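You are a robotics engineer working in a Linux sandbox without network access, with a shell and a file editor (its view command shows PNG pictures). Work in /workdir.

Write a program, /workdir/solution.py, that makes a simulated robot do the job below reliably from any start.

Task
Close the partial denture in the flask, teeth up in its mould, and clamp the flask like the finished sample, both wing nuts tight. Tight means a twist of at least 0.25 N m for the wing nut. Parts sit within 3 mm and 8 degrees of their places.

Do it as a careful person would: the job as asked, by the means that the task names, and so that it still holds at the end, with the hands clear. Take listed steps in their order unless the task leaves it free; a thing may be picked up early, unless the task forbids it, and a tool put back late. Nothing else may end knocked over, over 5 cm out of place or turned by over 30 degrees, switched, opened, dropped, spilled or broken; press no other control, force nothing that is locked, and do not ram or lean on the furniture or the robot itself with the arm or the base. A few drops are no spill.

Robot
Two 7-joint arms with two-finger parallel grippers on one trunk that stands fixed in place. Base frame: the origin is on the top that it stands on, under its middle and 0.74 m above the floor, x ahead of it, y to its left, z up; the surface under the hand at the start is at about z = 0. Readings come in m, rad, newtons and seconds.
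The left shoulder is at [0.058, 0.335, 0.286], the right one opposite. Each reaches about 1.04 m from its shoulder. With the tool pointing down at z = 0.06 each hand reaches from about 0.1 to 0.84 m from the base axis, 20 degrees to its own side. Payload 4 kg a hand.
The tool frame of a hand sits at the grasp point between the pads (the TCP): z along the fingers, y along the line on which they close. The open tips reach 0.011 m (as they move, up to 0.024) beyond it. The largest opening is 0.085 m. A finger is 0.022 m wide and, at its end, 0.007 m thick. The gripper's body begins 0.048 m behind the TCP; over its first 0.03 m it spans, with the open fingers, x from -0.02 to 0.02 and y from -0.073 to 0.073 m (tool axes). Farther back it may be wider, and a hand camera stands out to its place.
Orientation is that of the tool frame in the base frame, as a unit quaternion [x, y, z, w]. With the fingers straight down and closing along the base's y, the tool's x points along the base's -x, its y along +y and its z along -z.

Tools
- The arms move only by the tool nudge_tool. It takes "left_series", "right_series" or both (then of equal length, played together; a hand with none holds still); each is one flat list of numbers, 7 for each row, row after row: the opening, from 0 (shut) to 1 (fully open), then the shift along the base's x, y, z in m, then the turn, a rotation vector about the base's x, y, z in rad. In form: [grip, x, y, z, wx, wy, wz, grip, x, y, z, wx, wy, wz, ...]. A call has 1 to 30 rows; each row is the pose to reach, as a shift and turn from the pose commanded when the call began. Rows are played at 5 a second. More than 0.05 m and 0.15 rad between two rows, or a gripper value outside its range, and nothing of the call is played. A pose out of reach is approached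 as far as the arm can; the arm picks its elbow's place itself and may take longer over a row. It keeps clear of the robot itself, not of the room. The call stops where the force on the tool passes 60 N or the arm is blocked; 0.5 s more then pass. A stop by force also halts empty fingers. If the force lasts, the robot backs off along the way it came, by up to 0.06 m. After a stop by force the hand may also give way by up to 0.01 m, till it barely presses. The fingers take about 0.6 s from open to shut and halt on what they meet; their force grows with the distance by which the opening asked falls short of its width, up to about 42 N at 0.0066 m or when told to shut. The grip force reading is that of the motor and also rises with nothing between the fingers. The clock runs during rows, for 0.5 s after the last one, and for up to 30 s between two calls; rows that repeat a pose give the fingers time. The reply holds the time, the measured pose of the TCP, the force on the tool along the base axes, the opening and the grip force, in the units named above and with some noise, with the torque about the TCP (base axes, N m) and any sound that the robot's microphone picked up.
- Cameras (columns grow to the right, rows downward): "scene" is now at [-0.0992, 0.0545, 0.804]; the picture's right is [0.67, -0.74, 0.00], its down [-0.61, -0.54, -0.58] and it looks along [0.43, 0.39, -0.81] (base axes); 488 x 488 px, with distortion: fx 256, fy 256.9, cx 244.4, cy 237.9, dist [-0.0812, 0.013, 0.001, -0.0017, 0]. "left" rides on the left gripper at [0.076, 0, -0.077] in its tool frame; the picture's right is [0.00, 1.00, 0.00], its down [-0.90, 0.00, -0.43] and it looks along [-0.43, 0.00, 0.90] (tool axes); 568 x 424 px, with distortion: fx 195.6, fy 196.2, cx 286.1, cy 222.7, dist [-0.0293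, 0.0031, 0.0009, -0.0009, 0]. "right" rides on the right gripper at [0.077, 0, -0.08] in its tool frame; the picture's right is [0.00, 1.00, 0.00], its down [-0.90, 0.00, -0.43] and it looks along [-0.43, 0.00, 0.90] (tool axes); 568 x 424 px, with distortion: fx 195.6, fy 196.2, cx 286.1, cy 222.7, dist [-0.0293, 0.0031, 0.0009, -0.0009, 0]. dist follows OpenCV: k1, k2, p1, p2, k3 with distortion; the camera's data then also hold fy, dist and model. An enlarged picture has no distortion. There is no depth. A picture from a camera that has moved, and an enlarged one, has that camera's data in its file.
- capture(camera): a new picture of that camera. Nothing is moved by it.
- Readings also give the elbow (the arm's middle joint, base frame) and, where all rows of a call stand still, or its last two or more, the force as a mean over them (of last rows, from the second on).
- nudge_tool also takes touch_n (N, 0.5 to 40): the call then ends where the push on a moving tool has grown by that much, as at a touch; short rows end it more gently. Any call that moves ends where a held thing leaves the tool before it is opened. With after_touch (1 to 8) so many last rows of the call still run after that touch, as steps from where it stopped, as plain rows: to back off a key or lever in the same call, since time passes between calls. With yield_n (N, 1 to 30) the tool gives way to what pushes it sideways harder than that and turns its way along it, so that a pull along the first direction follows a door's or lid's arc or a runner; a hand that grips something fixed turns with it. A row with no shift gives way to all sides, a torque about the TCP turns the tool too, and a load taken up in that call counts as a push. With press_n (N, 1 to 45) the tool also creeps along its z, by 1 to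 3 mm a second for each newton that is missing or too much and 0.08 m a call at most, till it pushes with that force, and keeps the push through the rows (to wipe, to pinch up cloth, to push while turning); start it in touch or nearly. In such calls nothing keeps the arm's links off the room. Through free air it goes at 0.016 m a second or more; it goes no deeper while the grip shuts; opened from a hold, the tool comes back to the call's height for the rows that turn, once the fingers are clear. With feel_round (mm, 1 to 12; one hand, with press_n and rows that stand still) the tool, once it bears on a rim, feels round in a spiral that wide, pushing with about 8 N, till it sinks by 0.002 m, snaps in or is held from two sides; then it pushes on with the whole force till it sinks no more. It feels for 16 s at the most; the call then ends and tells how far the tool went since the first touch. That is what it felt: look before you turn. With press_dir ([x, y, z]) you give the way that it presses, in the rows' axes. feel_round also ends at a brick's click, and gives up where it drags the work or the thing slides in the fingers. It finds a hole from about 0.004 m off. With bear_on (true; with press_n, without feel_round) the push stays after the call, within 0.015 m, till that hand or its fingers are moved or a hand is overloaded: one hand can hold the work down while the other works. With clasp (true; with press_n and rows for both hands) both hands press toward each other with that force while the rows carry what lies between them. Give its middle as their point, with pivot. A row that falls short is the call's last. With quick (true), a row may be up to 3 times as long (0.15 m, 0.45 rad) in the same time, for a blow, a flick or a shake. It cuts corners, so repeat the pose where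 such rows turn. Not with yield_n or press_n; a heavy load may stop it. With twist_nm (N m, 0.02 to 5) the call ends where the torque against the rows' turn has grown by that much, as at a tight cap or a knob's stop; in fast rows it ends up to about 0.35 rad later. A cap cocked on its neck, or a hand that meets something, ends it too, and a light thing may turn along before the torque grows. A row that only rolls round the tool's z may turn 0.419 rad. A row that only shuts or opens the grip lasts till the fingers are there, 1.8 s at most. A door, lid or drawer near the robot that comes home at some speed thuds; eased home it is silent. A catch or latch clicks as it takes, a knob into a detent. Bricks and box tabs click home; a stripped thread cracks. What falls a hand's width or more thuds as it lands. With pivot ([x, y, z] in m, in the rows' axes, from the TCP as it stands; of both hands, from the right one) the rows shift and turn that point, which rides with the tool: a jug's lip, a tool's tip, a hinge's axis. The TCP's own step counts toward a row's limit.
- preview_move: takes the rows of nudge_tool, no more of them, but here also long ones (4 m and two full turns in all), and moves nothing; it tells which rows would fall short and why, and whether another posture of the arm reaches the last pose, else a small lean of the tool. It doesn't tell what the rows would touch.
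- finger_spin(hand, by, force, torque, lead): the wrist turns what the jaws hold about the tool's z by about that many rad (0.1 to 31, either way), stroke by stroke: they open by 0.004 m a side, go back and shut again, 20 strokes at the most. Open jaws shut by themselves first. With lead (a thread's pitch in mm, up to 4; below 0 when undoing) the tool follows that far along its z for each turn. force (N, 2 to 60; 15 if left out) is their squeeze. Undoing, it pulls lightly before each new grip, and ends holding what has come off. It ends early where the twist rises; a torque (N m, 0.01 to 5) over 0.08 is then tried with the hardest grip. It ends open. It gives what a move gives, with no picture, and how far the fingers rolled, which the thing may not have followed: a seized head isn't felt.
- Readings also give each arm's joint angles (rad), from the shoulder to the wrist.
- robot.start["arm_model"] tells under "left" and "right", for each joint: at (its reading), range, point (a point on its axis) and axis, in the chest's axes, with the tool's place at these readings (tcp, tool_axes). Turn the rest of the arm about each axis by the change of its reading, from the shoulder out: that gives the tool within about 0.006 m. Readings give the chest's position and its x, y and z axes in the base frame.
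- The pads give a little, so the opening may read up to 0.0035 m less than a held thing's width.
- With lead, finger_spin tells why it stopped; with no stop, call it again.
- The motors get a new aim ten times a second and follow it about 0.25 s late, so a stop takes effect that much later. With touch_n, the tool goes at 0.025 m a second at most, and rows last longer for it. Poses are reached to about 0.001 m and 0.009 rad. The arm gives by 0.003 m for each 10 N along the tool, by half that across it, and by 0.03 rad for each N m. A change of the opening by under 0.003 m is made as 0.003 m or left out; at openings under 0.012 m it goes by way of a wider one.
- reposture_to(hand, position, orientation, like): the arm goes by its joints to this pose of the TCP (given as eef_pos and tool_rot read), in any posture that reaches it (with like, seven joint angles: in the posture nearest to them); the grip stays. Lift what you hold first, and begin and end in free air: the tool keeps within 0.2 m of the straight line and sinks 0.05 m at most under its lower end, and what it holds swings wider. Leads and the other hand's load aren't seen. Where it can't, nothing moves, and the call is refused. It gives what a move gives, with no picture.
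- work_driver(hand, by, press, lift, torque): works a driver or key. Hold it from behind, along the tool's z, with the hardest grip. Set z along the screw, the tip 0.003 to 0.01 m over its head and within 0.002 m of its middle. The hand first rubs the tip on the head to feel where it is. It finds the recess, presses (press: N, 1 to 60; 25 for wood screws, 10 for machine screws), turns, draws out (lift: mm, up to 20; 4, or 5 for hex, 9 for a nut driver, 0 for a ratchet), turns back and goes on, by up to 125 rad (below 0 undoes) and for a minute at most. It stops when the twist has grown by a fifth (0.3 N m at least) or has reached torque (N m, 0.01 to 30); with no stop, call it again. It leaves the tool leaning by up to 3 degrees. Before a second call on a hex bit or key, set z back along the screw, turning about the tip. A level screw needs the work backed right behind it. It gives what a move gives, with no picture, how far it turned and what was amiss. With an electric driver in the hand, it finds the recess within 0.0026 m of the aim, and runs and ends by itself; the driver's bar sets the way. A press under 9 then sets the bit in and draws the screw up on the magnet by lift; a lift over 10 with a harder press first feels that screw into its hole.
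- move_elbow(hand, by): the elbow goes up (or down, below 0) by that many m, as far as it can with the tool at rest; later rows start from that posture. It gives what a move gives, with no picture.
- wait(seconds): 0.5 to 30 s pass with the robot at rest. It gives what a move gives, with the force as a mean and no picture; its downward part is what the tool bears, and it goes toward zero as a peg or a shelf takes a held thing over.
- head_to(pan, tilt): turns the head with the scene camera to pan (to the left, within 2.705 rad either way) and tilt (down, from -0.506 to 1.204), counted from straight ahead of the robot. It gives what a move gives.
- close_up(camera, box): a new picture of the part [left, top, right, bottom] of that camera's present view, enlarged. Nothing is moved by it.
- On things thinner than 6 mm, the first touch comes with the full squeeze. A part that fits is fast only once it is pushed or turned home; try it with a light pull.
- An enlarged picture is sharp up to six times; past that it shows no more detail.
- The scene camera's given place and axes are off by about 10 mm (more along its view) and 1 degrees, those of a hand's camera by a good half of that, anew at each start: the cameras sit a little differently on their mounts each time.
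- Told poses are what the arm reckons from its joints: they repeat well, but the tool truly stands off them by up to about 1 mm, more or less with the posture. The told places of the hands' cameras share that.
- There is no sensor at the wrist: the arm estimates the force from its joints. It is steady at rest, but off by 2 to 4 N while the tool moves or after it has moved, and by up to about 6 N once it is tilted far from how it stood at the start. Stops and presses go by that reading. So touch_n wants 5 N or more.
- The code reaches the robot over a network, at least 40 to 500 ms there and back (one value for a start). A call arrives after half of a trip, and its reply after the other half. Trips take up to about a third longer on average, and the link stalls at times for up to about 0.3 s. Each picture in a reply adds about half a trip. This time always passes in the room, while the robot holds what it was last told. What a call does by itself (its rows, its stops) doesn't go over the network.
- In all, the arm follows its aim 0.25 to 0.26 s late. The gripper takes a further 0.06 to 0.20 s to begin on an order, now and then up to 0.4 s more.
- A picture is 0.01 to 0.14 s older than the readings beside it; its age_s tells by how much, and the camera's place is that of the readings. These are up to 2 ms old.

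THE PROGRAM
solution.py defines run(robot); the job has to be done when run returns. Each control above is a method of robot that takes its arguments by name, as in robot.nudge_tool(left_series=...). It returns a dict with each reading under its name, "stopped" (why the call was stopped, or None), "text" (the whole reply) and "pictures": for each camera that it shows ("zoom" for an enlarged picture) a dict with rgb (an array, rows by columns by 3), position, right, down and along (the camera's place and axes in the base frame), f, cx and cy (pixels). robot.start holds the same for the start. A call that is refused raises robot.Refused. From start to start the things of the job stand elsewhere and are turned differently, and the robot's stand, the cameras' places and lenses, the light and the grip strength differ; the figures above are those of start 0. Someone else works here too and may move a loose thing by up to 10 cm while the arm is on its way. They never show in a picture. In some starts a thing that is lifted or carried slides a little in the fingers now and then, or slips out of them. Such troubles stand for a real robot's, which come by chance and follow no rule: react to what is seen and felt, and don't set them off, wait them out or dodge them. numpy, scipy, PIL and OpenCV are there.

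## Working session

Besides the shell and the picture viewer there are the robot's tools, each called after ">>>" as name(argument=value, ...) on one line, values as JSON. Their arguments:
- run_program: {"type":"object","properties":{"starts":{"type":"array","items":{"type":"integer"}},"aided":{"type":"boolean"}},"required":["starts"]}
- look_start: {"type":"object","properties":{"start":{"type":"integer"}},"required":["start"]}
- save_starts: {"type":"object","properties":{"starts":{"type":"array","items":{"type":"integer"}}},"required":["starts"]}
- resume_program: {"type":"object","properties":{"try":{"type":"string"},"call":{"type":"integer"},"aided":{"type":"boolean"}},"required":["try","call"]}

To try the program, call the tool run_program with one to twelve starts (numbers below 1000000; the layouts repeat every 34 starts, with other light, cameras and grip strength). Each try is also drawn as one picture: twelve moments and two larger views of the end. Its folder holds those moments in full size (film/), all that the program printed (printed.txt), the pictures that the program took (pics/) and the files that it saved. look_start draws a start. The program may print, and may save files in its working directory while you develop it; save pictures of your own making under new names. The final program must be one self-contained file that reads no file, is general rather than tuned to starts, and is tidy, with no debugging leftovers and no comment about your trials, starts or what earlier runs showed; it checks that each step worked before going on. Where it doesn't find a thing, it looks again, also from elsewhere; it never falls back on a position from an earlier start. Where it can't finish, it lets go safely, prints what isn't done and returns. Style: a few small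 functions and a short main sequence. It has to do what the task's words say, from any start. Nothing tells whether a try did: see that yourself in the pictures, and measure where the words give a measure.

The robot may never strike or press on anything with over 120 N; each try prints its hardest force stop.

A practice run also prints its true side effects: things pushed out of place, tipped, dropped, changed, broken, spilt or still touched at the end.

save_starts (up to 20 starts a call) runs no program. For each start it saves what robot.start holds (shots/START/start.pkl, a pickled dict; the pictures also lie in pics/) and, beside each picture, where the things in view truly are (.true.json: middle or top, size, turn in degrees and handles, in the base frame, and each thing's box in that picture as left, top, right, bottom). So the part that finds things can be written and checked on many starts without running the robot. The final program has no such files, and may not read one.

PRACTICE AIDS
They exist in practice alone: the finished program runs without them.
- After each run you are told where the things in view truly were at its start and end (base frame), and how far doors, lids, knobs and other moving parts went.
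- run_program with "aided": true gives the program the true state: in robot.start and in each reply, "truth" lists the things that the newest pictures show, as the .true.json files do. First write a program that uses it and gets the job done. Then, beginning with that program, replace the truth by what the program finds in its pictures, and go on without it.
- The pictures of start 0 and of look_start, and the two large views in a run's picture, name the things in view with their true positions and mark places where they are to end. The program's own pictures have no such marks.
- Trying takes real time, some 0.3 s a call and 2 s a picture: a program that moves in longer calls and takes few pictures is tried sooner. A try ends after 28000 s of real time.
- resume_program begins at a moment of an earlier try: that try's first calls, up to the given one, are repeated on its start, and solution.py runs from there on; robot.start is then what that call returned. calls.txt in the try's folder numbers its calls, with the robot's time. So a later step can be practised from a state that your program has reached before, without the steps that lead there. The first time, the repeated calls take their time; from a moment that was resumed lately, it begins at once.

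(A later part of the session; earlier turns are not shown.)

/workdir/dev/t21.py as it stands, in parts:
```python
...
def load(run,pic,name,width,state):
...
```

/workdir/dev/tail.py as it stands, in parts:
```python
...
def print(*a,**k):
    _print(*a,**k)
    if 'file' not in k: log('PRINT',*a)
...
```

```bash
cd /workdir && cat src/e_plan.py
```

```text
# ---------------------------------------------------------------- planning

HOVER = 0.055       # the hand waits this high over a grip
SPARE = 0.012       # the jaws open this much wider than what they take
NO_LOAD = np.zeros((0, 3))


class Bench:
    """The arms, the parts and all else that is known about the table."""

    def __init__(self, robot):
        self.arms = [Arm(robot, "left"), Arm(robot, "right")]
        self.clamp, self.sample = Part(stack(0)), Part(SAMPLE)
        lower = Part(LOWER, self.clamp)
        ring = Part(RING, lower)
        self.bar = Part(BAR, self.clamp)
        self.flask = [lower, Part(DENTURE, lower), ring, Part(LID, ring), self.bar]
        self.nuts = [Part(NUT, self.bar, stud) for stud in STUDS]
        self.parts = [self.clamp, *self.flask, *self.nuts]
        self.table, self.others = np.zeros(CELLS, bool), np.full(CELLS, UNSEEN, np.float32)
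        self.hazards = np.ones(CELLS, np.uint8)
        self.worker = None
        eye = robot.start["pictures"]["scene"]
        self.middle = (np.array(eye["position"]) - np.array(eye["along"]) * eye["position"][2] / eye["along"][2])[:2]

    @property
    def things(self):
        return [part for part in self.parts + [self.sample] if part.pose is not None]

    @property
    def stack(self):
        return [self.clamp] + [part for part in self.parts if part.seated]

    def room(self, without=()):
        meshes = [part.mesh for part in self.things if part not in without]
        return Room(np.maximum(self.others, painted(np.concatenate(meshes)) if meshes else 0), self.hazards, self.table)

    def near(self, part, radius):
        return [other for other in self.things if other is not part and other.seen
                and norm(other.pose[:2, 3] - part.pose[:2, 3]) < radius]

    def cover(self, part):
        """The meshes of the other parts nearby, which may hide this one."""
        return [other.mesh for other in self.near(part, 0.2)]


def lean_cost(lean):
    """A negative lean brings the camera down toward the table, and costs more."""
    return abs(lean) + 2 * max(0, -lean - 0.36)


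class Room:
    """The heights over which a hand has to stay, with narrow and with wide margins."""

    def __init__(self, heights, hazards, table):
        self.narrow = np.maximum(heights, grown(heights * (heights > 0.04), 0.006))
        self.wide, self.generous = (np.maximum(grown(heights, margin), TALL * hazards) for margin in (0.012, 0.024))
        self.table = table

    def cost(self, arm, tool, width):
        """How awkward a pose of the tool is; infinite where the hand can't be."""
        radius, bearing, _, _, lean = arm.polar(tool)
        if not 0.245 < radius < 0.68 or abs(tool[2, 1]) > 0.5:
            return np.inf
        swivel, bend, twist = np.abs(arm.posture(tool)[4:])
        if bend > 2 or (abs(lean) > 0.15 and (bend < 0.3 or swivel > 1.9)):
            return np.inf
        points = apply(tool, hand_points(min(WIDEST, width + SPARE)))
        gap = post_gap(points)
        if gap < 0.004 or (points[:, 2] < self.narrow[cells(points)]).any():
            return np.inf
        close = (points[:, 2] < self.wide[cells(points)]).any()
        return (close + 20 * max(0, 0.04 - gap) + 0.1 * twist ** 2 + 3 * max(0, twist - 2.6) + lean_cost(lean)
                + 2 * abs(tool[2, 1]) + 0.3 * swivel ** 2 + 15 * max(0, 0.3 - radius, radius - 0.6) + max(0, -arm.side * bearing - 1.2))


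@dataclass
class Grip:
    pose: np.ndarray    # of the tool, in the part's frame
    width: float
    cost: float = 0.0
    release: np.ndarray = None      # how the part is to be let go, if not as it lay

    @property
    def opening(self):
        return min(WIDEST, self.width + SPARE)


def grip_for(lying, hold, flip=1, lean=0.0, cost=0.0):
    """The grip from above on a part that lies squarely on the table."""
    axis, point, width = hold
    x, y, z = apply(lying, np.array(point) / 1000)
    across = flip * lying[:2, axis]
    lowest = 0.002 + max(0.005 * np.cos(lean) + 0.006 * abs(np.sin(lean)), 0.011 * abs(np.sin(lean)))
    pads = down((x, y, max(z, lowest)), np.arctan2(-across[0], across[1]), lean)
    return Grip(inv(lying) @ pads @ frame((0, 0, 0.005 - fingertip(width / 1000))), width / 1000, cost)


def all_grips(kind, lying):
    holds = [hold for hold in kind.holds if abs(lying[2, hold[0]]) < 0.5]
    return [grip_for(lying, hold, flip, lean, 0.4 * min(i, 3)) for i, hold in enumerate(holds) for flip in (1, -1)
            for lean in np.radians((0, -20, -40, 15, 30, 45, 60))]


def seating_grips(kind):
    return [grip_for(frame(), kind.holds[0], flip) for flip in (1, -1)]


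def tipping_grips(kind, lying):
    """The grips with which a part that is not upright can be turned until it tips onto its foot; the best first.

    A part that lies on its head may have to be tipped onto its side first.
    """
    grips, tilts = [], np.radians((65, 110) if lying[2, 2] < -0.5 else (20,))
    for grip, tilt in product((grip for grip in all_grips(kind, lying) if abs(grip.pose[2, 1]) < 0.5), tilts):
        release = min((resting(kind.shape, sign * tilt * grip.pose[:3, 1]) for sign in (1, -1)),
                      key=lambda pose: (pose @ grip.pose)[2, 2])
        taking, leaving = lying @ grip.pose, release @ grip.pose
        if all(abs(leaning(tool)) < 1.35 and apply(tool, hand_points(grip.width))[:, 2].min() > 0.001 for tool in (taking, leaving)):
            cost = 0.65 * lean_cost(leaning(leaving)) ** 2 + 15 * max(0, 0.07 - leaving[2, 3]) + 3 * (tilt > 1.6)
            grips.append(Grip(grip.pose, grip.width, cost, release))
    return sorted(grips, key=lambda grip: grip.cost + lean_cost(leaning(lying @ grip.pose)))


def detours(a, b):
    """Ways between two places in an arm's polar coordinates, the plainest first."""
    upright = [np.array([0.42, p[1], p[2], np.clip(p[3], -2, 2), 0]) for p in (a, b)]
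    ahead = (upright[0] + upright[1]) / 2 * (1, 0, 1, 1, 1)
    return ([a, b], [a, np.r_[b[0], a[1], b[2:]], b], [a, np.r_[a[0], b[1], a[2:]], b],
            [a, *upright, b], [a, ahead, b], [a, upright[0], ahead, upright[1], b],
            [a, np.r_[0.58, a[1:]], np.r_[0.58, b[1:]], b])


def sweep(arm, knots):
    """Polar coordinates along the knots, close enough together for the rows of a call."""
    line = [knots[0]]
    for a, b in zip(knots, knots[1:]):
        poses = [arm.pose_at(*p) for p in np.linspace(a, b, 9)]
        steps = np.array([change(p, q) for p, q in zip(poses, poses[1:])])
        count = int(8 * max(norm(steps[:, :3], axis=1).max() / 0.04, norm(steps[:, 3:], axis=1).max() / 0.13)) + 1
        line += list(np.linspace(a, b, count + 1)[1:])
    return np.array(line)


def path_over(room, arm, knots, start, goal, width, load, land):
    """Poses along the knots, high enough for the hand; a load is kept as low as the things below allow."""
    body, line = np.vstack([hand_points(round(width, 3)), load]), sweep(arm, knots)
    points = np.array([apply(arm.pose_at(*p), body) for p in line])
    needed = line[:, 2] + (room.generous[cells(points)] + 0.015 - points[..., 2]).max(1)
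    line[:, 2] = maximum_filter1d(needed, 3) if len(load) else np.maximum(line[:, 2], needed.max())
    poses = [arm.pose_at(*p) for p in line]
    if post_gap(np.array([apply(pose, body) for pose in poses[1:]])) < 0.002:
        return None
    corners = [start, poses[0], *poses, poses[-1], *([goal] if land else [])]
    return [pose for a, b in zip(corners, corners[1:]) for pose in between(a, b, 0.045, 0.14)]


def route(room, arm, goal, width, load=NO_LOAD, before=(), land=True):
    """Poses that lead over all that is in between to the goal, or to above it, in a good posture; or None.

    They start where the arm is or, to plan ahead, at the end of the poses given as before.
    """
    start, joints = (before[-1], arm.posture(before[-1])) if before else (arm.pose, arm.joints)
    a, b = arm.polar(start), arm.polar(goal)
    a[3] = arm.wound(start, joints)
    twists = [twist for twist in (b[3], b[3] - np.copysign(2 * np.pi, b[3])) if abs(twist) < 3.7]
    ways = [way for ways in zip(*[detours(a, np.r_[b[:3], t, b[4]]) for t in twists]) for way in ways]
    if len(load):
        ways.sort(key=lambda way: not all(room.table[cells(arm.pose_at(*p)[:3, 3])] for p in sweep(arm, way)))
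    for knots in ways:
        path = path_over(room, arm, knots, start, goal, width, load, land)
        if path:
            postures = arm.foresee(joints, path)
            if (postures[:, 5].min() > min(0.06, joints[5] - 0.03) and postures[:, 7].min() > min(0.36, postures[0, 7] - 0.02)
                    and arm.reaches(*([before] if before else []), path)):
                return path
    return None


def travel(bench, arm, goal):
    """Takes a hand, with what it holds, over everything to the goal."""
    room = bench.room(without=[arm.load])
    hand = (arm.grip.width, load_points(arm.load, arm.grip)) if arm.load else (arm.opening,)
    path = route(room, arm, goal, *hand)
    if not path:
        radius, bearing, height, twist, _ = arm.polar(down(goal[:3, 3], heading(goal)))
        upright = route(room, arm, arm.pose_at(np.clip(radius, 0.32, 0.58), bearing, height, twist, 0), *hand, land=False)
        if upright:
            arm.follow(upright)
        arm.call("move_elbow", hand=arm.name, by=0.3)
        path = route(room, arm, goal, *hand)
    if not path:
        raise Trouble(f"the {arm.name} arm found no way to where it was needed")
    try:
        arm.follow(path)
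    except Blocked:
        if norm(arm.pose[:2, 3] - goal[:2, 3]) > 0.03:
            cv2.circle(bench.hazards, [int(i) for i in cells(arm.pose[:3, 3])[::-1]], round(0.06 / CELL), 1, -1)
        raise
    arm.raise_elbow()


def make_way(bench, arm):
    """Sends the other arm to wait at its side, unless it is there."""
    other = next(other for other in bench.arms if other is not arm)
    if norm(change(other.pose, other.station(54))[:3]) > 0.02:
        travel(bench, other, other.station(54))


@dataclass
class Move:
    """An arm takes a part with a grip and lets it go at the goal."""
    arm: Arm
    grip: Grip
    goal: np.ndarray
    result: np.ndarray = None       # where it should then lie on the table; None if the goal is its seat


def load_points(part, grip):
    return apply(inv(grip.pose), part.kind.shape.points[::12])


def failure_cost(part, tool):
    failures = sum(norm(change(tool, other) * np.repeat((35, 7), 3)) < 1 for other in part.failed)
    return 0.7 * failures if failures < 2 else np.inf


def first_possible(bench, room, part, arms, grips, moves):
    """The first move that an arm can really make; moves(arm, grip) gives the choices."""
    takes, rooms = list(product(arms, grips)), [(room, 0)]
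    if norm(change(part.pose, bench.clamp.pose)[:2]) < 0.07:    # at need, the hand feels its way past the studs
        rooms.append((bench.room(without=[part, bench.clamp]), 5))
    costs = [min(room.cost(arm, tool, grip.width) + more for room, more in rooms) + grip.cost + failure_cost(part, tool)
             for arm, grip in takes for tool in [part.pose @ grip.pose]]
    for i in [i for i in np.argsort(costs) if costs[i] < np.inf][:14]:
        arm, grip = takes[i]
        options = list(islice(moves(arm, grip), 4))
        if not options:
            continue
        make_way(bench, arm)
        there = route(room, arm, part.pose @ grip.pose, grip.opening)
        for move in options if there else ():
            if route(room, arm, move.goal @ grip.pose, grip.width, load_points(part, grip), before=there):
                return move
    return None


def seating_moves(bench, part):
    around = bench.room(without=[part, *bench.stack])

    def moves(arm, grip):
        costs = [(around.cost(arm, seat @ grip.pose, grip.width), seat) for seat in part.seats]
        return (Move(arm, grip, seat) for cost, seat in sorted(costs, key=lambda c: c[0]) if cost < np.inf)
    return moves


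def can_work(room, arm, clamp):
    """Whether an arm can fill the clamp and turn both nuts where it stands."""
    radii, bearings = np.array([arm.polar(down(apply(clamp, (x, 0, 0)), 0))[:2] for x in STUDS]).T
    if not stands(clamp) or radii.min() < 0.26 or radii.max() > 0.63 or (arm.side * bearings).min() < -1.3:
        return False
    tools = [arm.pose_at(r, b, 0.1, twist, 0) for r, b in zip(radii, bearings) for twist in np.linspace(-2.1, 2.1, 7)]
    tools += [clamp @ down((0, 0, 0.037), yaw) for yaw in (0, np.pi)]
    return (post_gap(np.array([apply(tool, hand_points(0.06)) for tool in tools])) > 0.02
            and all(room.cost(arm, tool, 0.05) < np.inf for tool in tools))


def spots(bench, room, part, lying):
    """Free places where the part, lying so, is handy for the working arm; the nearest first."""
    arm, outline = bench.worker, apply(lying, part.kind.shape.points[::6])
    onward = seating_grips(part.kind) if upright(lying) else tipping_grips(part.kind, lying)[:2]
    places = [arm.column + radius * np.array([np.cos(bearing), np.sin(bearing)])
              for radius in np.arange(0.3, 0.57, 0.035) for bearing in arm.side * np.arange(-1.2, 2.2, 0.035 / radius)]
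    places.sort(key=lambda p: norm(p - part.pose[:2, 3]) + 0.3 * norm(p - bench.clamp.pose[:2, 3]))

    def handy(tool, width):
        return room.cost(arm, tool, width) < 0.35 + lean_cost(leaning(tool))

    for place in (p for p in places if bench.table[cells(p)] and not room.generous[cells(p)]):
        for level in (flat(*place, yaw) for yaw in np.radians(range(0, 360, 20))):
            under = cells(apply(level, outline))
            if bench.table[under].all() and not room.generous[under].any():
                if can_work(room, arm, level) if part is bench.clamp else any(
                        handy(level @ lying @ grip.pose, grip.width) for grip in onward):
                    yield level


def table_moves(bench, room, part, result):
    """The moves to free spots at which the part ends up lying as told."""
    free = list(islice(spots(bench, room, part, result), 1500))

    def moves(arm, grip):
        goal = result if grip.release is None else grip.release
        start, tried = arm.polar(part.pose @ grip.pose), list(part.former)
        costs = [room.cost(arm, tool, grip.width) + norm((arm.polar(tool) - start) * (2, 0.8, 0, 0.1, 0))
                 for tool in (level @ goal @ grip.pose for level in free)]
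        for level in (free[i] for i in np.argsort(costs) if costs[i] < np.inf):
            if all(norm(change(level @ result, other) * (10, 10, 0, 1, 1, 1)) > 1 for other in tried):
                tried.append(level @ result)
                yield Move(arm, grip, level @ goal, level @ result)
    return moves


def next_move(bench, part):
    """The move that does most for a part: to its seat, else setting it up, else to a handier spot."""
    room, kind, lying = bench.room(without=[part]), part.kind, attitude(part.kind.shape, part.pose)
    move = None
    if not upright(lying):
        move = first_possible(bench, room, part, bench.arms, tipping_grips(kind, lying), table_moves(bench, room, part, frame()))
    elif part is not bench.clamp and (stands(part.pose) or part.near_seat):
        move = first_possible(bench, room, part, [bench.worker], seating_grips(kind), seating_moves(bench, part))
    if not move:
        part.former.append(part.pose)
        move = first_possible(bench, room, part, bench.arms, all_grips(kind, lying), table_moves(bench, room, part, lying))
    if not move:
        part.seen, part.former, part.failed = False, [], []
        raise Trouble(f"no way was found to move the {kind.name}")
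    return move


def choose_worker(bench):
    """The arm that can work at the clamp where it stands, or else that has the most parts in easy reach."""
    room = bench.room(without=[bench.clamp])

    def merit(arm):
        radii = np.array([norm(part.pose[:2, 3] - arm.column) for part in bench.parts])
        return 10 * can_work(room, arm, bench.clamp.pose) + ((radii > 0.25) & (radii < 0.65)).sum() - radii.mean()
    bench.worker = max(bench.arms, key=merit)
```

```bash
cd /workdir && cat src/f_job.py
```

```text
# ---------------------------------------------------------------- looking round

STATIONS = np.array((138, 96, 54, 12, -30, -72))
OUTLOOKS = ((0, 0.35, 90), (21, 0.5, -90), (10, 0.45, 0))       # added bearing, radius and twist
NEARBY = 0.125      # how far from its last place a lost part is sought at first
TILES = [(x, y, x + 0.5, y + 0.5) for x in (0, 0.25, 0.5) for y in (0, 0.35)]


def go_to_look(bench, arm, pose):
    """Brings a hand's camera to a pose; tells whether it could."""
    try:
        make_way(bench, arm)
        travel(bench, arm, pose)
    except Trouble:
        return False
    if not arm.calibrated:
        arm.calibrate()
    if arm.opening != WIDEST:
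        arm.jaws(WIDEST)
    return True


def look_round(bench, place, radius, outlook):
    """Pictures of the table from all the arms' stations that lie within the radius of a place."""
    views = []
    for arm in bench.arms:
        size = np.tile(arm.robot.start["pictures"][arm.name]["rgb"].shape[1::-1], 2)
        stations = [arm.station(bearing, *outlook[1:]) for bearing in STATIONS + outlook[0]]
        stations = [pose for pose in stations if norm(pose[:2, 3] - place) < radius]
        if stations and norm(stations[0] - arm.pose) > norm(stations[-1] - arm.pose):
            stations.reverse()
        for pose in stations:
            if go_to_look(bench, arm, pose):
                views += [arm.picture(size * tile) for tile in TILES]
    return views


def find_missing(bench, place, radii):
    """Looks ever farther round a place until all parts are found; returns the carved map."""
    views = []
    for radius, outlook in zip(radii, OUTLOOKS):
        views += look_round(bench, place, radius, outlook)
        heights, before = carve(views), bench.clamp.pose
        missing = [part for part in bench.parts + [bench.sample] if not part.seen]
        identify(views, heights, missing, [part for part in bench.things if part.seen and not part.seated])
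        for part in bench.stack[1:]:
            part.pose = bench.clamp.pose @ inv(before) @ part.pose
        if all(part.seen for part in bench.parts):
            return heights
    raise Trouble("not found: " + ", ".join(part.kind.name for part in bench.parts if not part.seen))


def survey(bench):
    """Finds the parts, maps all else that is on the table and decides which arm does the work."""
    for arm in bench.arms:
        if not arm.calibrated:
            make_way(bench, next(other for other in bench.arms if other is not arm))
    heights = find_missing(bench, bench.middle, (0.62, 0.8, 2))
    bench.table, bench.others = obstacles(heights, bench.things)
    bench.hazards = 1 - grown(bench.table.astype(np.uint8), 0.09)
    choose_worker(bench)


def look_closely(bench, part):
    """Looks from all round at where a part was last, and finds it however it lies; tells whether it is there."""
    shape, place = part.kind.shape, part.pose[:3, 3] * (1, 1, 0)
    arm = min(bench.arms, key=lambda arm: abs(norm(place[:2] - arm.column) - 0.45) - 0.1 * (arm is bench.worker))
    radius, bearing = arm.polar(down(place, 0))[:2]
    poses = [arm.pose_at(np.clip(radius, 0.32, 0.58), bearing, 0.21, twist, 0) @ frame((0.04, 0, 0))
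             for twist in np.copysign(2.3, arm.twist) * np.linspace(1, -1, 4)]
    views = [arm.look(place + np.c_[circle(NEARBY + 0.02), np.zeros(20)]) for pose in poses if go_to_look(bench, arm, pose)]
    places = np.array([(place + step)[:2] for step in level_shifts(NEARBY, 0.005) if norm(step) < NEARBY])
    places = places[((grown(carve(views), 0.021) > 0) & (bench.others == 0))[cells(places)]]
    if len(views) < 2 or not len(places):
        return False
    found = find_anyhow(views, shape, places, bench.near(part, 0.3))
    if found.score < 0.56:
        return False
    if part.kind in (RING, BAR) and found.pose[2, 2] < 0:       # both their faces are alike
        found.pose = found.pose @ frame((0, 0, np.ptp(shape.points[:, 2])), (np.pi, 0, 0))
    lying = attitude(shape, found.pose)
    square = levelled(found.pose @ inv(lying)) @ lying
    rise = (apply(found.pose, shape.points) - apply(square, shape.points))[:, 2]
    sunk = max(0, -apply(found.pose, shape.points)[:, 2].min())
    part.pose = square if rise.max() < 0.004 and np.ptp(rise) < 0.005 else raised(found.pose, sunk)
    part.seen, part.lead = True, 0.0
    return True


def find_again(bench):
    """Finds the parts that have slipped or been moved."""
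    for part in bench.parts:
        filled = part is bench.clamp and len(bench.stack) > 1
        if not part.seen and (filled or not look_closely(bench, part)):
            bench.clamp.kind = stack(len(bench.stack) - 1)
            try:
                find_missing(bench, part.pose[:2, 3], (0.3, 0.62, 2))
            finally:
                bench.clamp.kind = stack(0)
            if not filled:
                look_closely(bench, part)


def turned(pose, angles, about=None):
    x, y = (pose if about is None else about)[:2, 3]
    return [flat(x, y, angle) @ flat(-x, -y, 0) @ pose for angle in angles]


def right_way_round(view, part, cover):
    """Turns a part's pose by half a turn where its two ends fit the picture better so."""
    if part.kind.telltale:
        poses = part.pose, part.pose @ HALF_TURN
        scores = [fit(view, part.kind.telltale, pose, (0.0005,) * 3 + (0.005,) * 3, cover).score for pose in poses]
        part.lead += scores[0] - scores[1]
        if part.lead < -0.03:
            part.pose, part.lead = poses[1], -part.lead


def locate(bench, arm, part):
    """Finds a part exactly from the hand that hovers over it."""
    view, cover = arm.look(part.points, margin=22), bench.cover(part)
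    found = search(view, part.kind.shape, turned(part.pose, np.linspace(-0.24, 0.24, 13)), 0.015, ON_TABLE, cover)
    if found.score < 0.4:
        part.seen = False
        raise Trouble(f"the {part.kind.name} is not where it was")
    part.pose = found.pose
    right_way_round(view, part, cover)


def locate_base(bench, view, part, span, dragged=0.0):
    """Finds what a part goes onto, which it may have dragged round so far; the clamp and all in it follow."""
    base = part.base
    starts = turned(base.pose, np.arange(-8 * span - dragged, 8.5 * span, min(4 * span, 0.03)), about=part.seat)
    found = search(view, base.kind.shape, starts, span, ON_TABLE, bench.cover(base))
    if found.score < 0.35:
        bench.clamp.seen = False
        raise Trouble(f"the {base.kind.name} is not where it was")
    drift = levelled(found.pose) @ inv(levelled(base.pose))
    for part in bench.stack:
        part.pose = drift @ part.pose


def look_at_seat(arm, part):
    near = norm(part.base.points - part.seat[:3, 3], axis=1) < max(0.05, part.kind.shape.points[:, 0].max() + 0.02)
    return arm.look(np.vstack([part.points, part.base.points[near]]))


# ---------------------------------------------------------------- moving the parts

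def backed(tool, height):
    """The tool drawn back upward, square to the line on which the fingers close."""
    return shifted(tool, height * unit((0, 0, 1) - tool[2, 1] * tool[:3, 1]))


def hover_over(bench, part, move):
    if not move.arm.calibrated:
        move.arm.calibrate()
    move.arm.opening = move.grip.opening
    travel(bench, move.arm, backed(part.pose @ move.grip.pose, HOVER))


def pick(bench, part, move):
    arm, grip, expected = move.arm, move.grip, part.pose
    locate(bench, arm, part)
    if norm(change(expected, part.pose)[3:]) > 1:
        raise Trouble(f"the {part.kind.name} lies the other way round")
    tool = part.pose @ grip.pose
    arm.move(backed(tool, HOVER - 0.025), touch_n=12)
    arm.move(tool, step=0.006, touch_n=9)
    arm.settle(tool)
    arm.jaws(0)
    if abs(arm.width - grip.width) > 0.004:
        raise Trouble(f"the fingers did not close on the {part.kind.name}")
    part.failed.clear()
    if move.result is None:
        view = arm.look(part.points)
        found = search(view, part.kind.shape, [part.pose], 0.003, AS_TAKEN, bench.cover(part), view.tool)
        part.pose = found.pose if found.score > 0.33 else part.pose
    arm.load, arm.first_grip = part, Grip(inv(part.pose) @ arm.pose, arm.width)
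    arm.grip = arm.first_grip
    arm.move(raised(arm.pose, 0.015), step=0.008)


def let_go(arm, rise=0.04):
    """Opens the fingers round what they hold and takes the hand straight up."""
    part, arm.load = arm.load, None
    part.pose = arm.pose @ inv(arm.grip.pose)
    arm.jaws(arm.grip.width + SPARE + 0.004)
    arm.move(raised(arm.pose, rise))


def set_down(bench, move):
    """Puts the held part on the table; unless it is sure how it then lies, it is to be looked for."""
    arm, part = move.arm, move.arm.load
    travel(bench, arm, raised(move.goal @ arm.grip.pose, 0.012))
    arm.sink(0.0135)
    let_go(arm)
    part.pose, part.seen = move.result, upright(move.goal) or (part.kind is NUT and abs(move.goal[2, 1]) > 0.9)


def put_aside(bench, arm):
    """Frees a hand of its load: on a free spot if there is a way to one, else right below."""
    part, room = arm.load, bench.room(without=[arm.load])
    part.pose = arm.pose @ inv(arm.grip.pose)
    for move in islice(table_moves(bench, room, part, attitude(part.kind.shape, part.pose))(arm, arm.grip), 4):
        if route(room, arm, move.goal @ arm.grip.pose, arm.grip.width, load_points(part, arm.grip)):
            return set_down(bench, move)
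    arm.sink(part.points[:, 2].min())
    part.seen = False
    let_go(arm)


def locate_held(bench, view, arm):
    """Finds how a part sits in the fingers: as it was taken, or else slid down or swung in them."""
    part, cover, pads = arm.load, bench.cover(arm.load), view.tool @ frame((0, 0, fingertip(arm.width) - 0.005))
    taken = view.tool @ inv(arm.first_grip.pose)
    found = fit(view, part.kind.shape, taken, (0.0003, 0.0005, 0.0001, 0.005, 0.01, 0.02), cover, pads)
    starts = [raised(pads @ frame(turn=(0, swing, 0)) @ inv(pads) @ taken, -slide)
              for swing, slide in product(np.linspace(-0.3, 0.3, 13), np.linspace(0, 0.009, 7))]
    slid = search(view, part.kind.shape, starts, 0.0003, (0.0001, 0.0005, 0.002, 0.005, 0.03, 0.02), cover, pads)
    if slid.score > found.score + 0.05:
        found = slid
    if found.score < 0.33:
        raise Trouble(f"the {part.kind.name} does not sit in the fingers as it should")
    part.pose, arm.grip = found.pose, Grip(inv(found.pose) @ view.tool, arm.grip.width)


def line_up(bench, arm, turn, span):
    """Looks at the held part and its seat in one picture; returns the tool's pose with the part seated."""
    part = arm.load
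    part.pose = arm.pose @ inv(arm.grip.pose)
    view = look_at_seat(arm, part)
    locate_held(bench, view, arm)
    locate_base(bench, view, part, span)
    return part.seat @ turn @ arm.grip.pose


def put_in_place(bench, arm, goal):
    """Carries the held part over its seat and lowers it by sight until it bears on it."""
    part, hover = arm.load, arm.load.kind.hover
    turn = inv(part.seat) @ goal
    travel(bench, arm, raised(goal @ arm.grip.pose, 0.112 - goal[2, 3]))
    tool = line_up(bench, arm, turn, 0.012)
    arm.move(raised(tool, arm.pose[2, 3] - tool[2, 3]))
    arm.move(raised(tool, hover), step=0.006, touch_n=10)
    for attempt, aside in enumerate((0, 0.001, -0.001, 0, 0.002, -0.002)):
        arm.settle(raised(tool, hover))
        tool = line_up(bench, arm, turn, 0.003) @ frame((aside, 0, 0))
        arm.settle(raised(tool, hover))
        for touch in (6, 12):
            arm.sink(arm.pose[2, 3] - tool[2, 3] + 0.003, touch)
            if arm.pose[2, 3] - tool[2, 3] < 0.0018 + 0.0003 * attempt:
                return
        arm.move(raised(arm.pose, tool[2, 3] + hover - arm.pose[2, 3]))
    raise Trouble(f"the {part.kind.name} does not go into its place")


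def check_seated(bench, arm, part):
    """Looks at a part together with its seat, and notes whether it sits right; tells whether it shows clearly."""
    view, cover = look_at_seat(arm, part), bench.cover(part)
    if part.kind is not LID:    # which hides the ring
        locate_base(bench, view, part, 0.004)
    starts = [part.pose, levelled(part.pose, part.seat[2, 3])]
    found = search(view, part.kind.shape, starts, 0.004, (0.003, 0.003, 0.002, 0.04, 0.04, 0.05), cover)
    part.pose = found.pose
    right_way_round(view, part, cover)
    seat = min(part.seats, key=lambda seat: abs(change(seat, part.pose)[5]))
    allowed = (0.0025, 0.0025, 0.003, 0.06, 0.06, np.inf if part.kind is NUT else 0.1)
    if found.score > 0.35 and (np.abs(change(seat, part.pose)) < allowed).all():
        part.pose, part.seated = levelled(part.pose, seat[2, 3]), True
    return found.score > 0.5


def bring_on(bench, part):
    """Makes one move with a part: to its seat if it can, else to where that will be possible."""
    move = next_move(bench, part)
    part.failed.append(part.pose @ move.grip.pose)      # until it is in the fingers
    hover_over(bench, part, move)
    if part.near_seat:
        check_seated(bench, move.arm, part)
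    if part.seated:
        return
    pick(bench, part, move)
    if move.result is not None:
        return set_down(bench, move)
    put_in_place(bench, move.arm, move.goal)
    let_go(move.arm, 0.004 if part.kind is NUT else 0.03)
    clearly = check_seated(bench, move.arm, part)
    if not part.seated:
        part.seen = clearly
        raise Trouble(f"the {part.kind.name} does not sit right")


# ---------------------------------------------------------------- the nuts

PITCH = 0.00125 / (2 * np.pi)   # per radian
ROUND_WINGS = 0.054     # the opening at which the fingers pass round a nut
BEARING_DOWN = 0.003    # the arm gives so far at a push that keeps the clamp from turning along


def take_nut(bench, arm, nut, ahead=0.0):
    """Shuts the fingers on the hub of a nut on its stud, turned ahead of its wings by the given angle."""
    def tool():
        return nut.pose @ seating_grips(NUT)[0].pose

    def twisted(twist):
        radius, bearing, height, _, _ = arm.polar(down(tool()[:3, 3], 0))
        return arm.pose_at(radius, bearing, height, twist, 0)

    def wings(near):
        return near + wrap(2 * (arm.polar(tool())[3] - ahead - near)) / 2

    if arm.opening != ROUND_WINGS:
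        arm.jaws(ROUND_WINGS)
    if norm(arm.pose[:2, 3] - nut.pose[:2, 3]) > 0.01:
        make_way(bench, arm)
        travel(bench, arm, raised(twisted(wings(0.7)), 0.03))
    else:
        arm.roll(wings(0.7) - arm.twist)
    watch_nut(bench, arm, nut)
    goal = twisted(wings(arm.twist))
    if arm.pose[2, 3] > goal[2, 3] + 0.008:
        arm.move(raised(goal, arm.pose[2, 3] - goal[2, 3]))
        arm.move(goal, step=0.006, touch_n=10)
    arm.settle(goal)
    arm.jaws(0)
    if abs(arm.width - 0.017) > 0.003:
        raise Trouble("the fingers did not close on the nut's hub")


def watch_nut(bench, arm, nut, dragged=0.0):
    """Looks how far a nut has really turned, and where its stud is now."""
    view = look_at_seat(arm, nut)
    locate_base(bench, view, nut, 0.004, dragged)
    found = search(view, NUT.shape, turned(nut.pose, np.linspace(-0.6, 0.6, 9)), 0.002,
                   (0.001, 0.001, 0.001, 0.01, 0.01, 0.2), bench.cover(nut))
    if found.score < 0.3:
        raise Trouble("a nut is not to be seen on its stud")
    nut.slack += wrap(heading(found.pose) - heading(nut.pose))
    nut.pose = flat(*found.pose[:2, 3], heading(found.pose), nut.base.pose[2, 3] + 0.01 + PITCH * max(0, nut.slack))


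def turn_nut(arm, nut, angle, **options):
    """Screws the gripped nut down by an angle; returns the twist that the hand then feels."""
    before = arm.twist
    arm.roll(-angle, -PITCH * angle, **options)
    angle = before - arm.twist
    nut.pose, nut.slack = nut.pose @ flat(0, 0, -angle, -PITCH * angle * (nut.slack > 0)), nut.slack - angle
    return arm.read("ft_torque")[2]


def run_down(bench, nut):
    """One stroke that takes a free nut nearer to the bar."""
    arm = bench.worker
    take_nut(bench, arm, nut)
    if turn_nut(arm, nut, min(np.pi, arm.twist + 1.7, nut.slack - 0.5), twist_nm=0.6) > TIGHT:
        nut.slack = 0.0
    arm.jaws(ROUND_WINGS)


def tighten(bench):
    """One short stroke on the nut that is behind, so that the bar comes down level."""
    arm = bench.worker
    nut = max((nut for nut in bench.nuts if not nut.tight), key=lambda nut: nut.slack)
    take_nut(bench, arm, nut, ahead=0.38)
    arm.roll(0, -BEARING_DOWN)
    for _ in range(3):
        if not nut.tight:
            nut.twists.append(turn_nut(arm, nut, 0.24, rest=2))
    arm.roll(0, BEARING_DOWN)
    arm.jaws(ROUND_WINGS)
    watch_nut(bench, arm, nut, dragged=0.7)


# ---------------------------------------------------------------- the job

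def free_hands(bench):
    """Puts down what a hand still holds, and takes the hands up off the work."""
    for arm in bench.arms:
        if arm.load:
            put_aside(bench, arm)
        elif arm.pose[2, 3] < TALL:
            arm.jaws(max(arm.opening, arm.width + SPARE))
            arm.play(between(arm.pose, raised(arm.pose, 0.05), 0.02, 1))


def repeat(bench, step, until, tries=8):
    """Repeats a step until its aim is met; after a trouble it frees the hands and looks for lost parts."""
    troubles, upset = 0, False
    for _ in range(40):
        try:
            if upset:
                free_hands(bench)
            upset = False
            if bench.worker:
                find_again(bench)
            if until():
                return
            step()
        except Trouble as trouble:
            troubles, upset = troubles + 1, True
            print("Trouble:", trouble)
            if troubles == tries:
                raise
    raise Trouble("the work does not get on")


def do_job(bench):
    clamp = bench.clamp
    repeat(bench, lambda: survey(bench), lambda: bench.worker, tries=3)
    repeat(bench, lambda: bring_on(bench, clamp), lambda: can_work(bench.room([clamp]), bench.worker, clamp.pose))
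    for part in bench.flask:
        repeat(bench, lambda: bring_on(bench, part), lambda: part.seated)
    for nut in bench.nuts:
        repeat(bench, lambda: bring_on(bench, nut), lambda: nut.seated)
        repeat(bench, lambda: run_down(bench, nut), lambda: nut.slack < 0.8)
    repeat(bench, lambda: tighten(bench), lambda: all(nut.tight for nut in bench.nuts))


def run(robot):
    bench = Bench(robot)
    try:
        do_job(bench)
        print("The denture is closed in the flask, and both wing nuts are tight.")
    except Trouble as trouble:
        undone = [f"the {part.kind.name} is not in its place" for part in bench.parts[1:] if not part.seated]
        print(f"Stopped, as {trouble}. Not done:", "; ".join(undone or ["the wing nuts are not both tight"]))
    with suppress(Trouble):
        free_hands(bench)
        for arm in bench.arms:
            make_way(bench, arm)
```

```bash
cd /workdir && cat dev/tail.py | head -150; ls runs | tail -14; grep -n "PRINT\|MOVE\|LOST\|ANY" runs/035_start43/log.txt | tail -32 | cut -c1-220
```

```text
# ======== development log
import pickle,time,traceback,gzip,os
np.set_printoptions(precision=1,suppress=True,linewidth=200)
LOG=open('log.txt','w'); ST=dict(t=0,truth=[],n=0,calls=0,prev=0,t0=time.time())
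def log(*a): print(f"{ST['t']:6.1f}",*a,file=LOG,flush=True)
def ps(T):
    e=Rot.from_matrix(T[:3,:3]).as_euler('ZYX',degrees=True); return f"[{T[0,3]*1e3:.1f} {T[1,3]*1e3:.1f} {T[2,3]*1e3:.1f} | {e[0]:.1f} {e[1]:.1f} {e[2]:.1f}]"
class Spy:
    def __init__(s,r): s.r=r; s.start=r.start; s.Refused=r.Refused
    def __getattr__(s,n):
        def f(**k):
            try: r=getattr(s.r,n)(**k)
            except s.r.Refused as e: log('REFUSED',n,e); raise
            ST['t']=r.get('t',ST['t']); ST['calls']+=1
            if r.get('truth'): ST['truth']=r['truth']
            if 'left the tool' in r['text']: log('LOST')
            txt=[x for x in r['text'].split('\n') if x and not x.startswith(('t:','left_','right_','chest','head','left joints','right joints'))]
            if n=='preview_move':
                ST['prev']+=1
                if 'every row is in reach' not in r['text']: log('    preview:',r['text'][:260].replace('\n',' '))
            elif n!='close_up' and txt and 'as much as was asked' not in str(txt): log('    reply',n,str(txt)[:300])
            return r
        return f
NAMES={}
def shape_name(sh):
    for k in (LOWER,DENTURE,RING,LID,BAR,NUT,SAMPLE):
        if k.shape is sh: return k.name
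    return 'mould' if sh is LOWER.telltale else 'clamp'
def vs_truth(sh,T):
    n=shape_name(sh); P=apply(T,(sh.points.min(0)+sh.points.max(0))/2); c=[t for t in ST['truth'] if n in t['name']]
    if not c: return ''
    t=min(c,key=lambda t:norm(P-t['centre'])); return f"err {(P-t['centre'])*1e3} yaw {(np.degrees(np.arctan2(T[1,0],T[0,0]))-t['yaw']+90)%360-90:.0f} tilt {t['tilt']}"
_search=search
def search(view,shape,starts,span,leeway,cover=(),axes=None,keep=3):
    f=_search(view,shape,starts,span,leeway,cover,axes,keep)
    if keep==3:
        if not hasattr(view,'n'): ST['n']+=1; view.n=ST['n']; view.im=np.clip(view.image,0,255).astype(np.uint8)[:,:,::-1].copy(); view.k=0
        col=((0,255,0),(0,0,255),(255,255,0))[view.k%3]; view.k+=1
        for q in view.pixels(apply(f.pose,shape.points[visible_edges(view,shape,f.pose,cover,500)])): cv2.circle(view.im,tuple(np.round(q*8).astype(int)),4,col,-1,cv2.LINE_AA,3)
        cv2.imwrite(f'o{view.n:03d}.jpg',view.im); log(f'  o{view.n:03d}',shape_name(shape)[-8:],f'{f.score:.2f}',ps(f.pose),vs_truth(shape,f.pose))
    return f
def wrapfn(name,after=None,before=None):
    g=globals(); f=g[name]
    def w(*a,**k):
        if before: before(*a,**k)
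        r=f(*a,**k)
        if after: after(r,*a,**k)
        return r
    g[name]=w
def a_move(m,b,p):
    q=m.arm.polar(p.pose@m.grip.pose); e=m.arm.polar(m.goal@m.grip.pose)
    log('MOVE',p.kind.name,m.arm.name,'seat' if m.result is None else 'relay' if np.allclose(m.goal,m.result) else 'setup',f'w{m.grip.width*1e3:.0f} r{q[0]:.2f} tw{np.degrees(q[3]):.0f} lean{np.degrees(q[4]):.0f} -> r{e[0]:.2f} tw{np.degrees(e[3]):.0f}',ps(m.goal),f"(real {time.time()-ST['t0']:.0f}s, previews {ST['prev']})")
wrapfn('next_move',a_move)
def a_ident(r,views,H,missing,known):
    log('IDENT',len(views),'views')
    for p in missing: log('   ',p.kind.name,*((ps(p.pose),vs_truth(p.kind.shape,p.pose)) if p.seen else ['MISSING']))
    ST['id']=ST.get('id',0)+1; cv2.imwrite(f"carve{ST['id']}.png",cv2.applyColorMap((np.sqrt(H/.2)*255).astype(np.uint8),cv2.COLORMAP_TURBO)[::-1,::-1])
    pickle.dump([dict(im=cv2.imencode('.jpg',v.rgb,[1,97])[1],arm=v.arm.name,camera=v.camera,tool=v.tool,f=v.f,centre=v.centre,width=v.width) for v in views],open(f"views{ST['id']}.pkl",'wb'))
wrapfn('identify',a_ident)
wrapfn('find_mount',lambda r,a,v:log('MOUNT',a.name,round(r,2),a.mount_error*1e3))
wrapfn('choose_worker',lambda r,b:(log('WORKER',b.worker.name),pickle.dump((b.others,b.table),open('map.pkl','wb'))))
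wrapfn('right_way_round',lambda r,v,p,c:p.kind.telltale and log('     lead',p.kind.name[-7:],round(p.lead,2),vs_truth(p.kind.shape,p.pose)))
wrapfn('travel',lambda r,b,a,g:log('  at',a.name,ps(a.pose),np.degrees(a.read('joint angles')).round(),'elbow',round(a.read('elbow')[2],2)))
wrapfn('turn_nut',lambda r,a,n,x,**k:log(f'  turn {np.degrees(x):.0f} slack {np.degrees(n.slack):.0f} T {r} F',a.read('wrist_force'),'w',a.width,'tw',round(np.degrees(a.twist))))
wrapfn('locate_held',lambda r,b,v,a:log('     held',ps(inv(a.first_grip.pose)),'->',ps(inv(a.grip.pose)),vs_truth(a.load.kind.shape,a.load.pose)))
wrapfn('pick',lambda r,b,p,m:log('  picked w',m.arm.grip.width))
def a_any(r,views,shape,places,known):
    ST['any']=n=ST.get('any',0)+1; ims=[]
    log(f'ANY{n}',shape_name(shape),len(views),len(places),f'{r.score:.2f}',ps(r.pose),vs_truth(shape,r.pose),f"(real {time.time()-ST['t0']:.0f}s)")
    pickle.dump((shape_name(shape),places,[(k.kind.name,k.pose) for k in known],ST['truth'],[dict(im=cv2.imencode('.jpg',v.rgb,[1,97])[1],arm=v.arm.name,camera=v.camera,tool=v.tool,f=v.f,centre=v.centre,width=v.width) for v in views]),open(f'any{n}.pkl','wb'))
    for v in views:
        im=v.rgb[:,:,::-1].copy(); ims.append(im)
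        for q in v.pixels(apply(r.pose,shape.points[visible_edges(v,shape,r.pose,[k.mesh for k in known],400)])): cv2.circle(im,tuple(np.round(q*8).astype(int)),4,(0,255,0),-1,cv2.LINE_AA,3)
    cv2.imwrite(f'any{n}.jpg',np.hstack([cv2.resize(i,(568,424)) for i in ims]))
wrapfn('find_anyhow',a_any)
_sink=Arm.sink
def sink(s,d,*a,**k):
    z=s.pose[2,3]; r=_sink(s,d,*a,**k); log(f'  sank {(z-s.pose[2,3])*1e3:.1f} of {d*1e3:.1f}',r,s.read('wrist_force')); return r
Arm.sink=sink
_print=print
def print(*a,**k):
    _print(*a,**k)
    if 'file' not in k: log('PRINT',*a)
def registry(spy):
    reg={'robot':spy}
    for k in (LOWER,DENTURE,RING,LID,BAR,NUT,SAMPLE,stack(0)):
        reg[k.name]=k
    return reg
CLS={c.__name__:c for c in (Bench,Arm,Part,Grip)}
def freeze(o,ids,memo):
    if id(o) in ids: return ('@reg',ids[id(o)])
    if type(o) in CLS.values():
        if id(o) not in memo:
            memo[id(o)]=None; memo[id(o)]=(type(o).__name__,{k:freeze(v,ids,memo) for k,v in vars(o).items() if k!='readings'})
        return ('@obj',id(o))
    if isinstance(o,list): return [freeze(v,ids,memo) for v in o]
    return o
def save_state(b,*a):
    spy=b.arms[0].robot; memo={}; root=freeze(b,{id(v):k for k,v in registry(spy).items()},memo)
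    if not os.path.exists('start.pkl'): pickle.dump(dict(spy.start),open('start.pkl','wb'))
    rd=[{k:v for k,v in x.readings.items() if k not in('pictures','truth')} for x in b.arms]
    with gzip.open(f"state{ST['calls']}.pkl",'wb',1) as f: pickle.dump((root,memo,rd,ST['n']),f)
    log('STATE',ST['calls'])
def load_state(spy,folder,call):
    root,memo,rd,ST['n']=pickle.load(gzip.open(f'{folder}/state{call}.pkl')); reg=registry(spy); objs={k:object.__new__(CLS[v[0]]) for k,v in memo.items()}
    def thaw(o):
        if isinstance(o,tuple) and o and isinstance(o[0],str) and o[0][0]=='@': return reg[o[1]] if o[0]=='@reg' else objs[o[1]]
        return [thaw(v) for v in o] if isinstance(o,list) else o
    for k,v in memo.items(): vars(objs[k]).update({n:thaw(x) for n,x in v[1].items()})
    b=thaw(root); spy.start=pickle.load(open(f'{folder}/start.pkl','rb')); ST['calls']=call
    for x,r in zip(b.arms,rd): x.readings=r
    return b
for n in ('bring_on','run_down','tighten'): wrapfn(n,before=save_state)
_run=run
def run(robot):
    spy=Spy(robot)
    if robot.start.get('t',1)>0:
        folder,call=open('/workdir/dev/resume.txt').read().split(); b=load_state(spy,'/workdir/runs/'+folder,int(call))
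        globals()['Bench']=lambda r:b
    try: _run(spy)
    except Exception: log(traceback.format_exc()); raise
    finally: log('END real',round(time.time()-ST['t0']),'calls',ST['calls'],'previews',ST['prev'])
034_start59
034_start8
035_start11
035_start13
035_start17
035_start19
035_start23
035_start25
035_start27
035_start31
035_start33
035_start43
035_start5
035_start54
26:  74.5 MOVE lower flask half right seat w56 r0.34 tw42 lean-0 -> r0.37 tw11 [421.6 -397.3 12.0 | 0.7 0.0 0.0] (real 197s, previews 13)
45: 141.8 MOVE denture right seat w10 r0.45 tw68 lean-0 -> r0.38 tw-169 [423.9 -397.1 30.3 | 0.7 0.0 0.0] (real 242s, previews 17)
70: 187.2 MOVE flask ring right relay w78 r0.32 tw-17 lean-20 -> r0.47 tw15 [384.2 -508.3 0.0 | 80.0 0.0 0.0] (real 292s, previews 21)
73: 195.2 PRINT Trouble: the flask ring is not where it was
78: 217.0 ANY1 flask ring 4 880 1.13 [208.0 -464.2 -3.3 | 37.5 0.3 0.9] err [-0.9 -1.3 -3.3] yaw 1 tilt 0 (real 380s)
80: 217.0 MOVE flask ring right relay w78 r0.31 tw-7 lean-20 -> r0.45 tw-35 [321.3 -591.9 0.0 | 0.0 0.0 0.0] (real 396s, previews 28)
87: 271.3 MOVE flask ring right seat w56 r0.37 tw45 lean-0 -> r0.37 tw11 [422.0 -397.5 34.0 | 0.6 0.0 0.0] (real 417s, previews 32)
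103: 304.9 MOVE flask lid right seat w56 r0.29 tw-63 lean-0 -> r0.37 tw11 [423.9 -398.3 52.0 | -179.2 0.0 0.0] (real 449s, previews 36)
119: 345.6 MOVE pressure bar left relay w22 r0.48 tw15 lean-0 -> r0.45 tw8 [230.4 -83.1 0.0 | 120.0 0.0 0.0] (real 487s, previews 41)
127: 383.0 MOVE pressure bar right seat w22 r0.30 tw65 lean-0 -> r0.37 tw11 [423.1 -398.5 67.0 | 0.8 0.0 0.0] (real 513s, previews 46)
144: 426.4 MOVE wing nut right setup w40 r0.25 tw-109 lean-20 -> r0.52 tw-122 [415.6 -589.1 2.7 | -40.0 0.0 20.0] (real 564s, previews 50)
151: 454.6 MOVE wing nut right seat w17 r0.44 tw-4 lean-0 -> r0.31 tw-77 [366.7 -398.4 84.5 | -89.7 0.0 0.0] (real 586s, previews 54)
219: 646.9 MOVE wing nut right setup w40 r0.33 tw5 lean-40 -> r0.50 tw-82 [603.1 -375.9 2.7 | 20.0 0.0 20.0] (real 820s, previews 58)
222: 661.5 PRINT Trouble: the fingers did not close on the wing nut
225: 673.2 MOVE wing nut left setup w40 r0.64 tw90 lean-20 -> r0.62 tw58 [532.9 -285.1 2.7 | 80.0 0.0 20.0] (real 835s, previews 62)
228: 687.0 PRINT Trouble: the wing nut is not where it was
242: 707.6 ANY2 wing nut 2 533 0.92 [158.3 -311.8 9.0 | 138.5 15.9 100.5] err [-1.5 -0.4 -1.9] yaw 2 tilt 90 (real 868s)
273: 726.5 PRINT Trouble: the left arm found no way to where it was needed
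290: 742.2 PRINT Trouble: the left hand was held up on its way
293: 744.8 PRINT Trouble: the left arm found no way to where it was needed
296: 747.4 PRINT Trouble: the left arm found no way to where it was needed
299: 750.0 PRINT Trouble: the left arm found no way to where it was needed
302: 752.6 PRINT Trouble: the left arm found no way to where it was needed
303: 752.6 PRINT Stopped, as the left arm found no way to where it was needed. Not done: the wing nut is not in its place
```

```bash
cd /workdir && cat dev/t12.py; python - <<'E'
import pickle,glob
import numpy as np
from scipy.spatial.transform import Rotation as Rot
for k in (0,1,2):
    s=pickle.load(open(f'shots/{k}/start.pkl','rb'))
    print(s['left_eef_pos'], s['left_tool_rot'], s['pictures']['left']['position'], s['pictures']['left']['right'], s['pictures']['left']['along'])
E
```

```text
# offline planning on the true layouts with a kinematic stand-in for the robot
exec(open('/workdir/dev/t7.py').read().split("if __name__")[0].replace("make_way=lambda *a:None; ","").replace("; Arm.reaches=lambda s,*p:True",""))
exec(open('/workdir/dev/x_rep.py').read().split('def run')[0])
class Fake:
    class Refused(Exception): pass
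    def __init__(s,k): s.start=pickle.load(open(f'/workdir/shots/{k}/start.pkl','rb')); s.r={k:v for k,v in s.start.items() if k.startswith(('left_','right_'))}; s.prev=0; s.low=1
    def arm(s,k): n=next(x for x in k if x.endswith('_series')); a=Arm(s,n[:-7]); a.readings=s.r; return a,np.array(k[n]).reshape(-1,7)
    def go(s,a,rows):
        P=[]; last=np.zeros(6)
        for r in rows[:,1:]:
            n=int(max(norm(r[:3]-last[:3])/.05,norm(r[3:]-last[3:])/.3))+1; p0=changed(a.pose,last)
            P+=between(p0,changed(a.pose,r),.05,.2); last=r
        F=a.foresee(a.joints,P); R=a.model['range']; ok=((F[:,:7]>=R[:,0]-.03)&(F[:,:7]<=R[:,1]+.03)).all()
        return P[-1],F,ok
    def put(s,a,T,q,e):
        n=a.name; s.r=dict(s.r); s.r[n+'_eef_pos']=T[:3,3]; s.r[n+'_tool_rot']=Rot.from_matrix(T[:3,:3]).as_quat(); s.r[n+'_joint angles']=q
        b=-a.side*q[0]; s.r[n+'_elbow']=np.r_[a.column+.421*np.sin(q[1])*np.array([np.cos(b),np.sin(b)]),e]
    def nudge_tool(s,**k):
        a,rows=s.arm(k); T,F,ok=s.go(a,rows); s.low=min(s.low,F[:,7].min())
        if not ok: print('   limit!',np.degrees(F[-1,:7]).round())
        s.put(a,T,F[-1,:7],F[-1,7]); return dict(s.r,stopped=None)
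    def preview_move(s,**k):
        s.prev+=1; a,rows=s.arm(k); return dict(text='every row is in reach' if s.go(a,rows)[2] else 'no')
    def move_elbow(s,hand,by):
        a=Arm(s,hand); a.readings=s.r; q=a.posture(a.pose); q[6]=a.joints[6]+wrap(q[6]-a.joints[6]); F=a.foresee(q,[a.pose]); s.put(a,a.pose,F[-1,:7],F[-1,7]); return dict(s.r,stopped=None)
def carry(b,p,m):
    a=m.arm; a.opening=min(WIDEST,m.grip.width+SPARE); T=p.pose@m.grip.pose; travel(b,a,raised(T,HOVER)); a.move(T); a.load,a.grip=p,m.grip; a.move(raised(T,.015))
    travel(b,a,raised(m.goal@m.grip.pose,.012 if m.result is not None else .112-m.goal[2,3])); a.move(m.goal@m.grip.pose); a.load=None; a.move(raised(a.pose,.04))
if __name__=='__main__':
  for k in map(int,sys.argv[1:]):
    R=Fake(k); b=setup(k,R); t=time.time(); choose_worker(b); out=[]
    for a in b.arms: make_way(b,a)
    for p in b.parts:
        for i in range(5):
            if p.seated or (p is b.clamp and can_work(b.room([p]),b.worker,p.pose)): break
            try:
                m=next_move(b,p); q=m.arm.polar(p.pose@m.grip.pose); e=m.arm.polar(m.goal@m.grip.pose); carry(b,p,m)
            except Trouble as e:
                out.append(p.kind.name[-4:]+' FAIL '+str(e)); p.seated=True; p.pose=p.seat if p.base else p.pose
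                for a in b.arms: a.load=None
                break
            if m.result is None: p.pose=m.goal; p.seated=True
            else:
                out.append(f"{p.kind.name[-4:] if m.goal is m.result or np.allclose(m.goal,m.result) else 'UP'}:{m.arm.name[0]} w{m.grip.width*1e3:.0f} l{np.degrees(q[4]):.0f} t{np.degrees(q[3]):.0f}>{np.degrees(e[3]):.0f} d{norm(m.goal[:2,3]-p.pose[:2,3])*100:.0f}")
                p.pose=m.result
    print(k,b.worker.name[0],round(time.time()-t),R.prev,round(R.low,2),'; '.join(out),flush=True)
[0.4658, 0.5909, 0.2773] [-0.001, 1.0, 0.0, -0.001] [0.3895 0.5909 0.3549] [-3.0e-04  1.0e+00  1.4e-03] [ 0.4287  0.0013 -0.9034]
[0.4837, 0.5471, 0.2803] [0.0, 1.0, 0.0, 0.0] [0.4066 0.5463 0.3604] [-1.7e-03  1.0e+00  7.0e-04] [ 0.43    0.0015 -0.9029]
[0.4716, 0.5085, 0.2908] [0.0, 1.0, 0.0, 0.001] [0.3939 0.5079 0.3705] [-1.e-04  1.e+00 -5.e-04] [ 4.329e-01 -4.000e-04 -9.014e-01]
```

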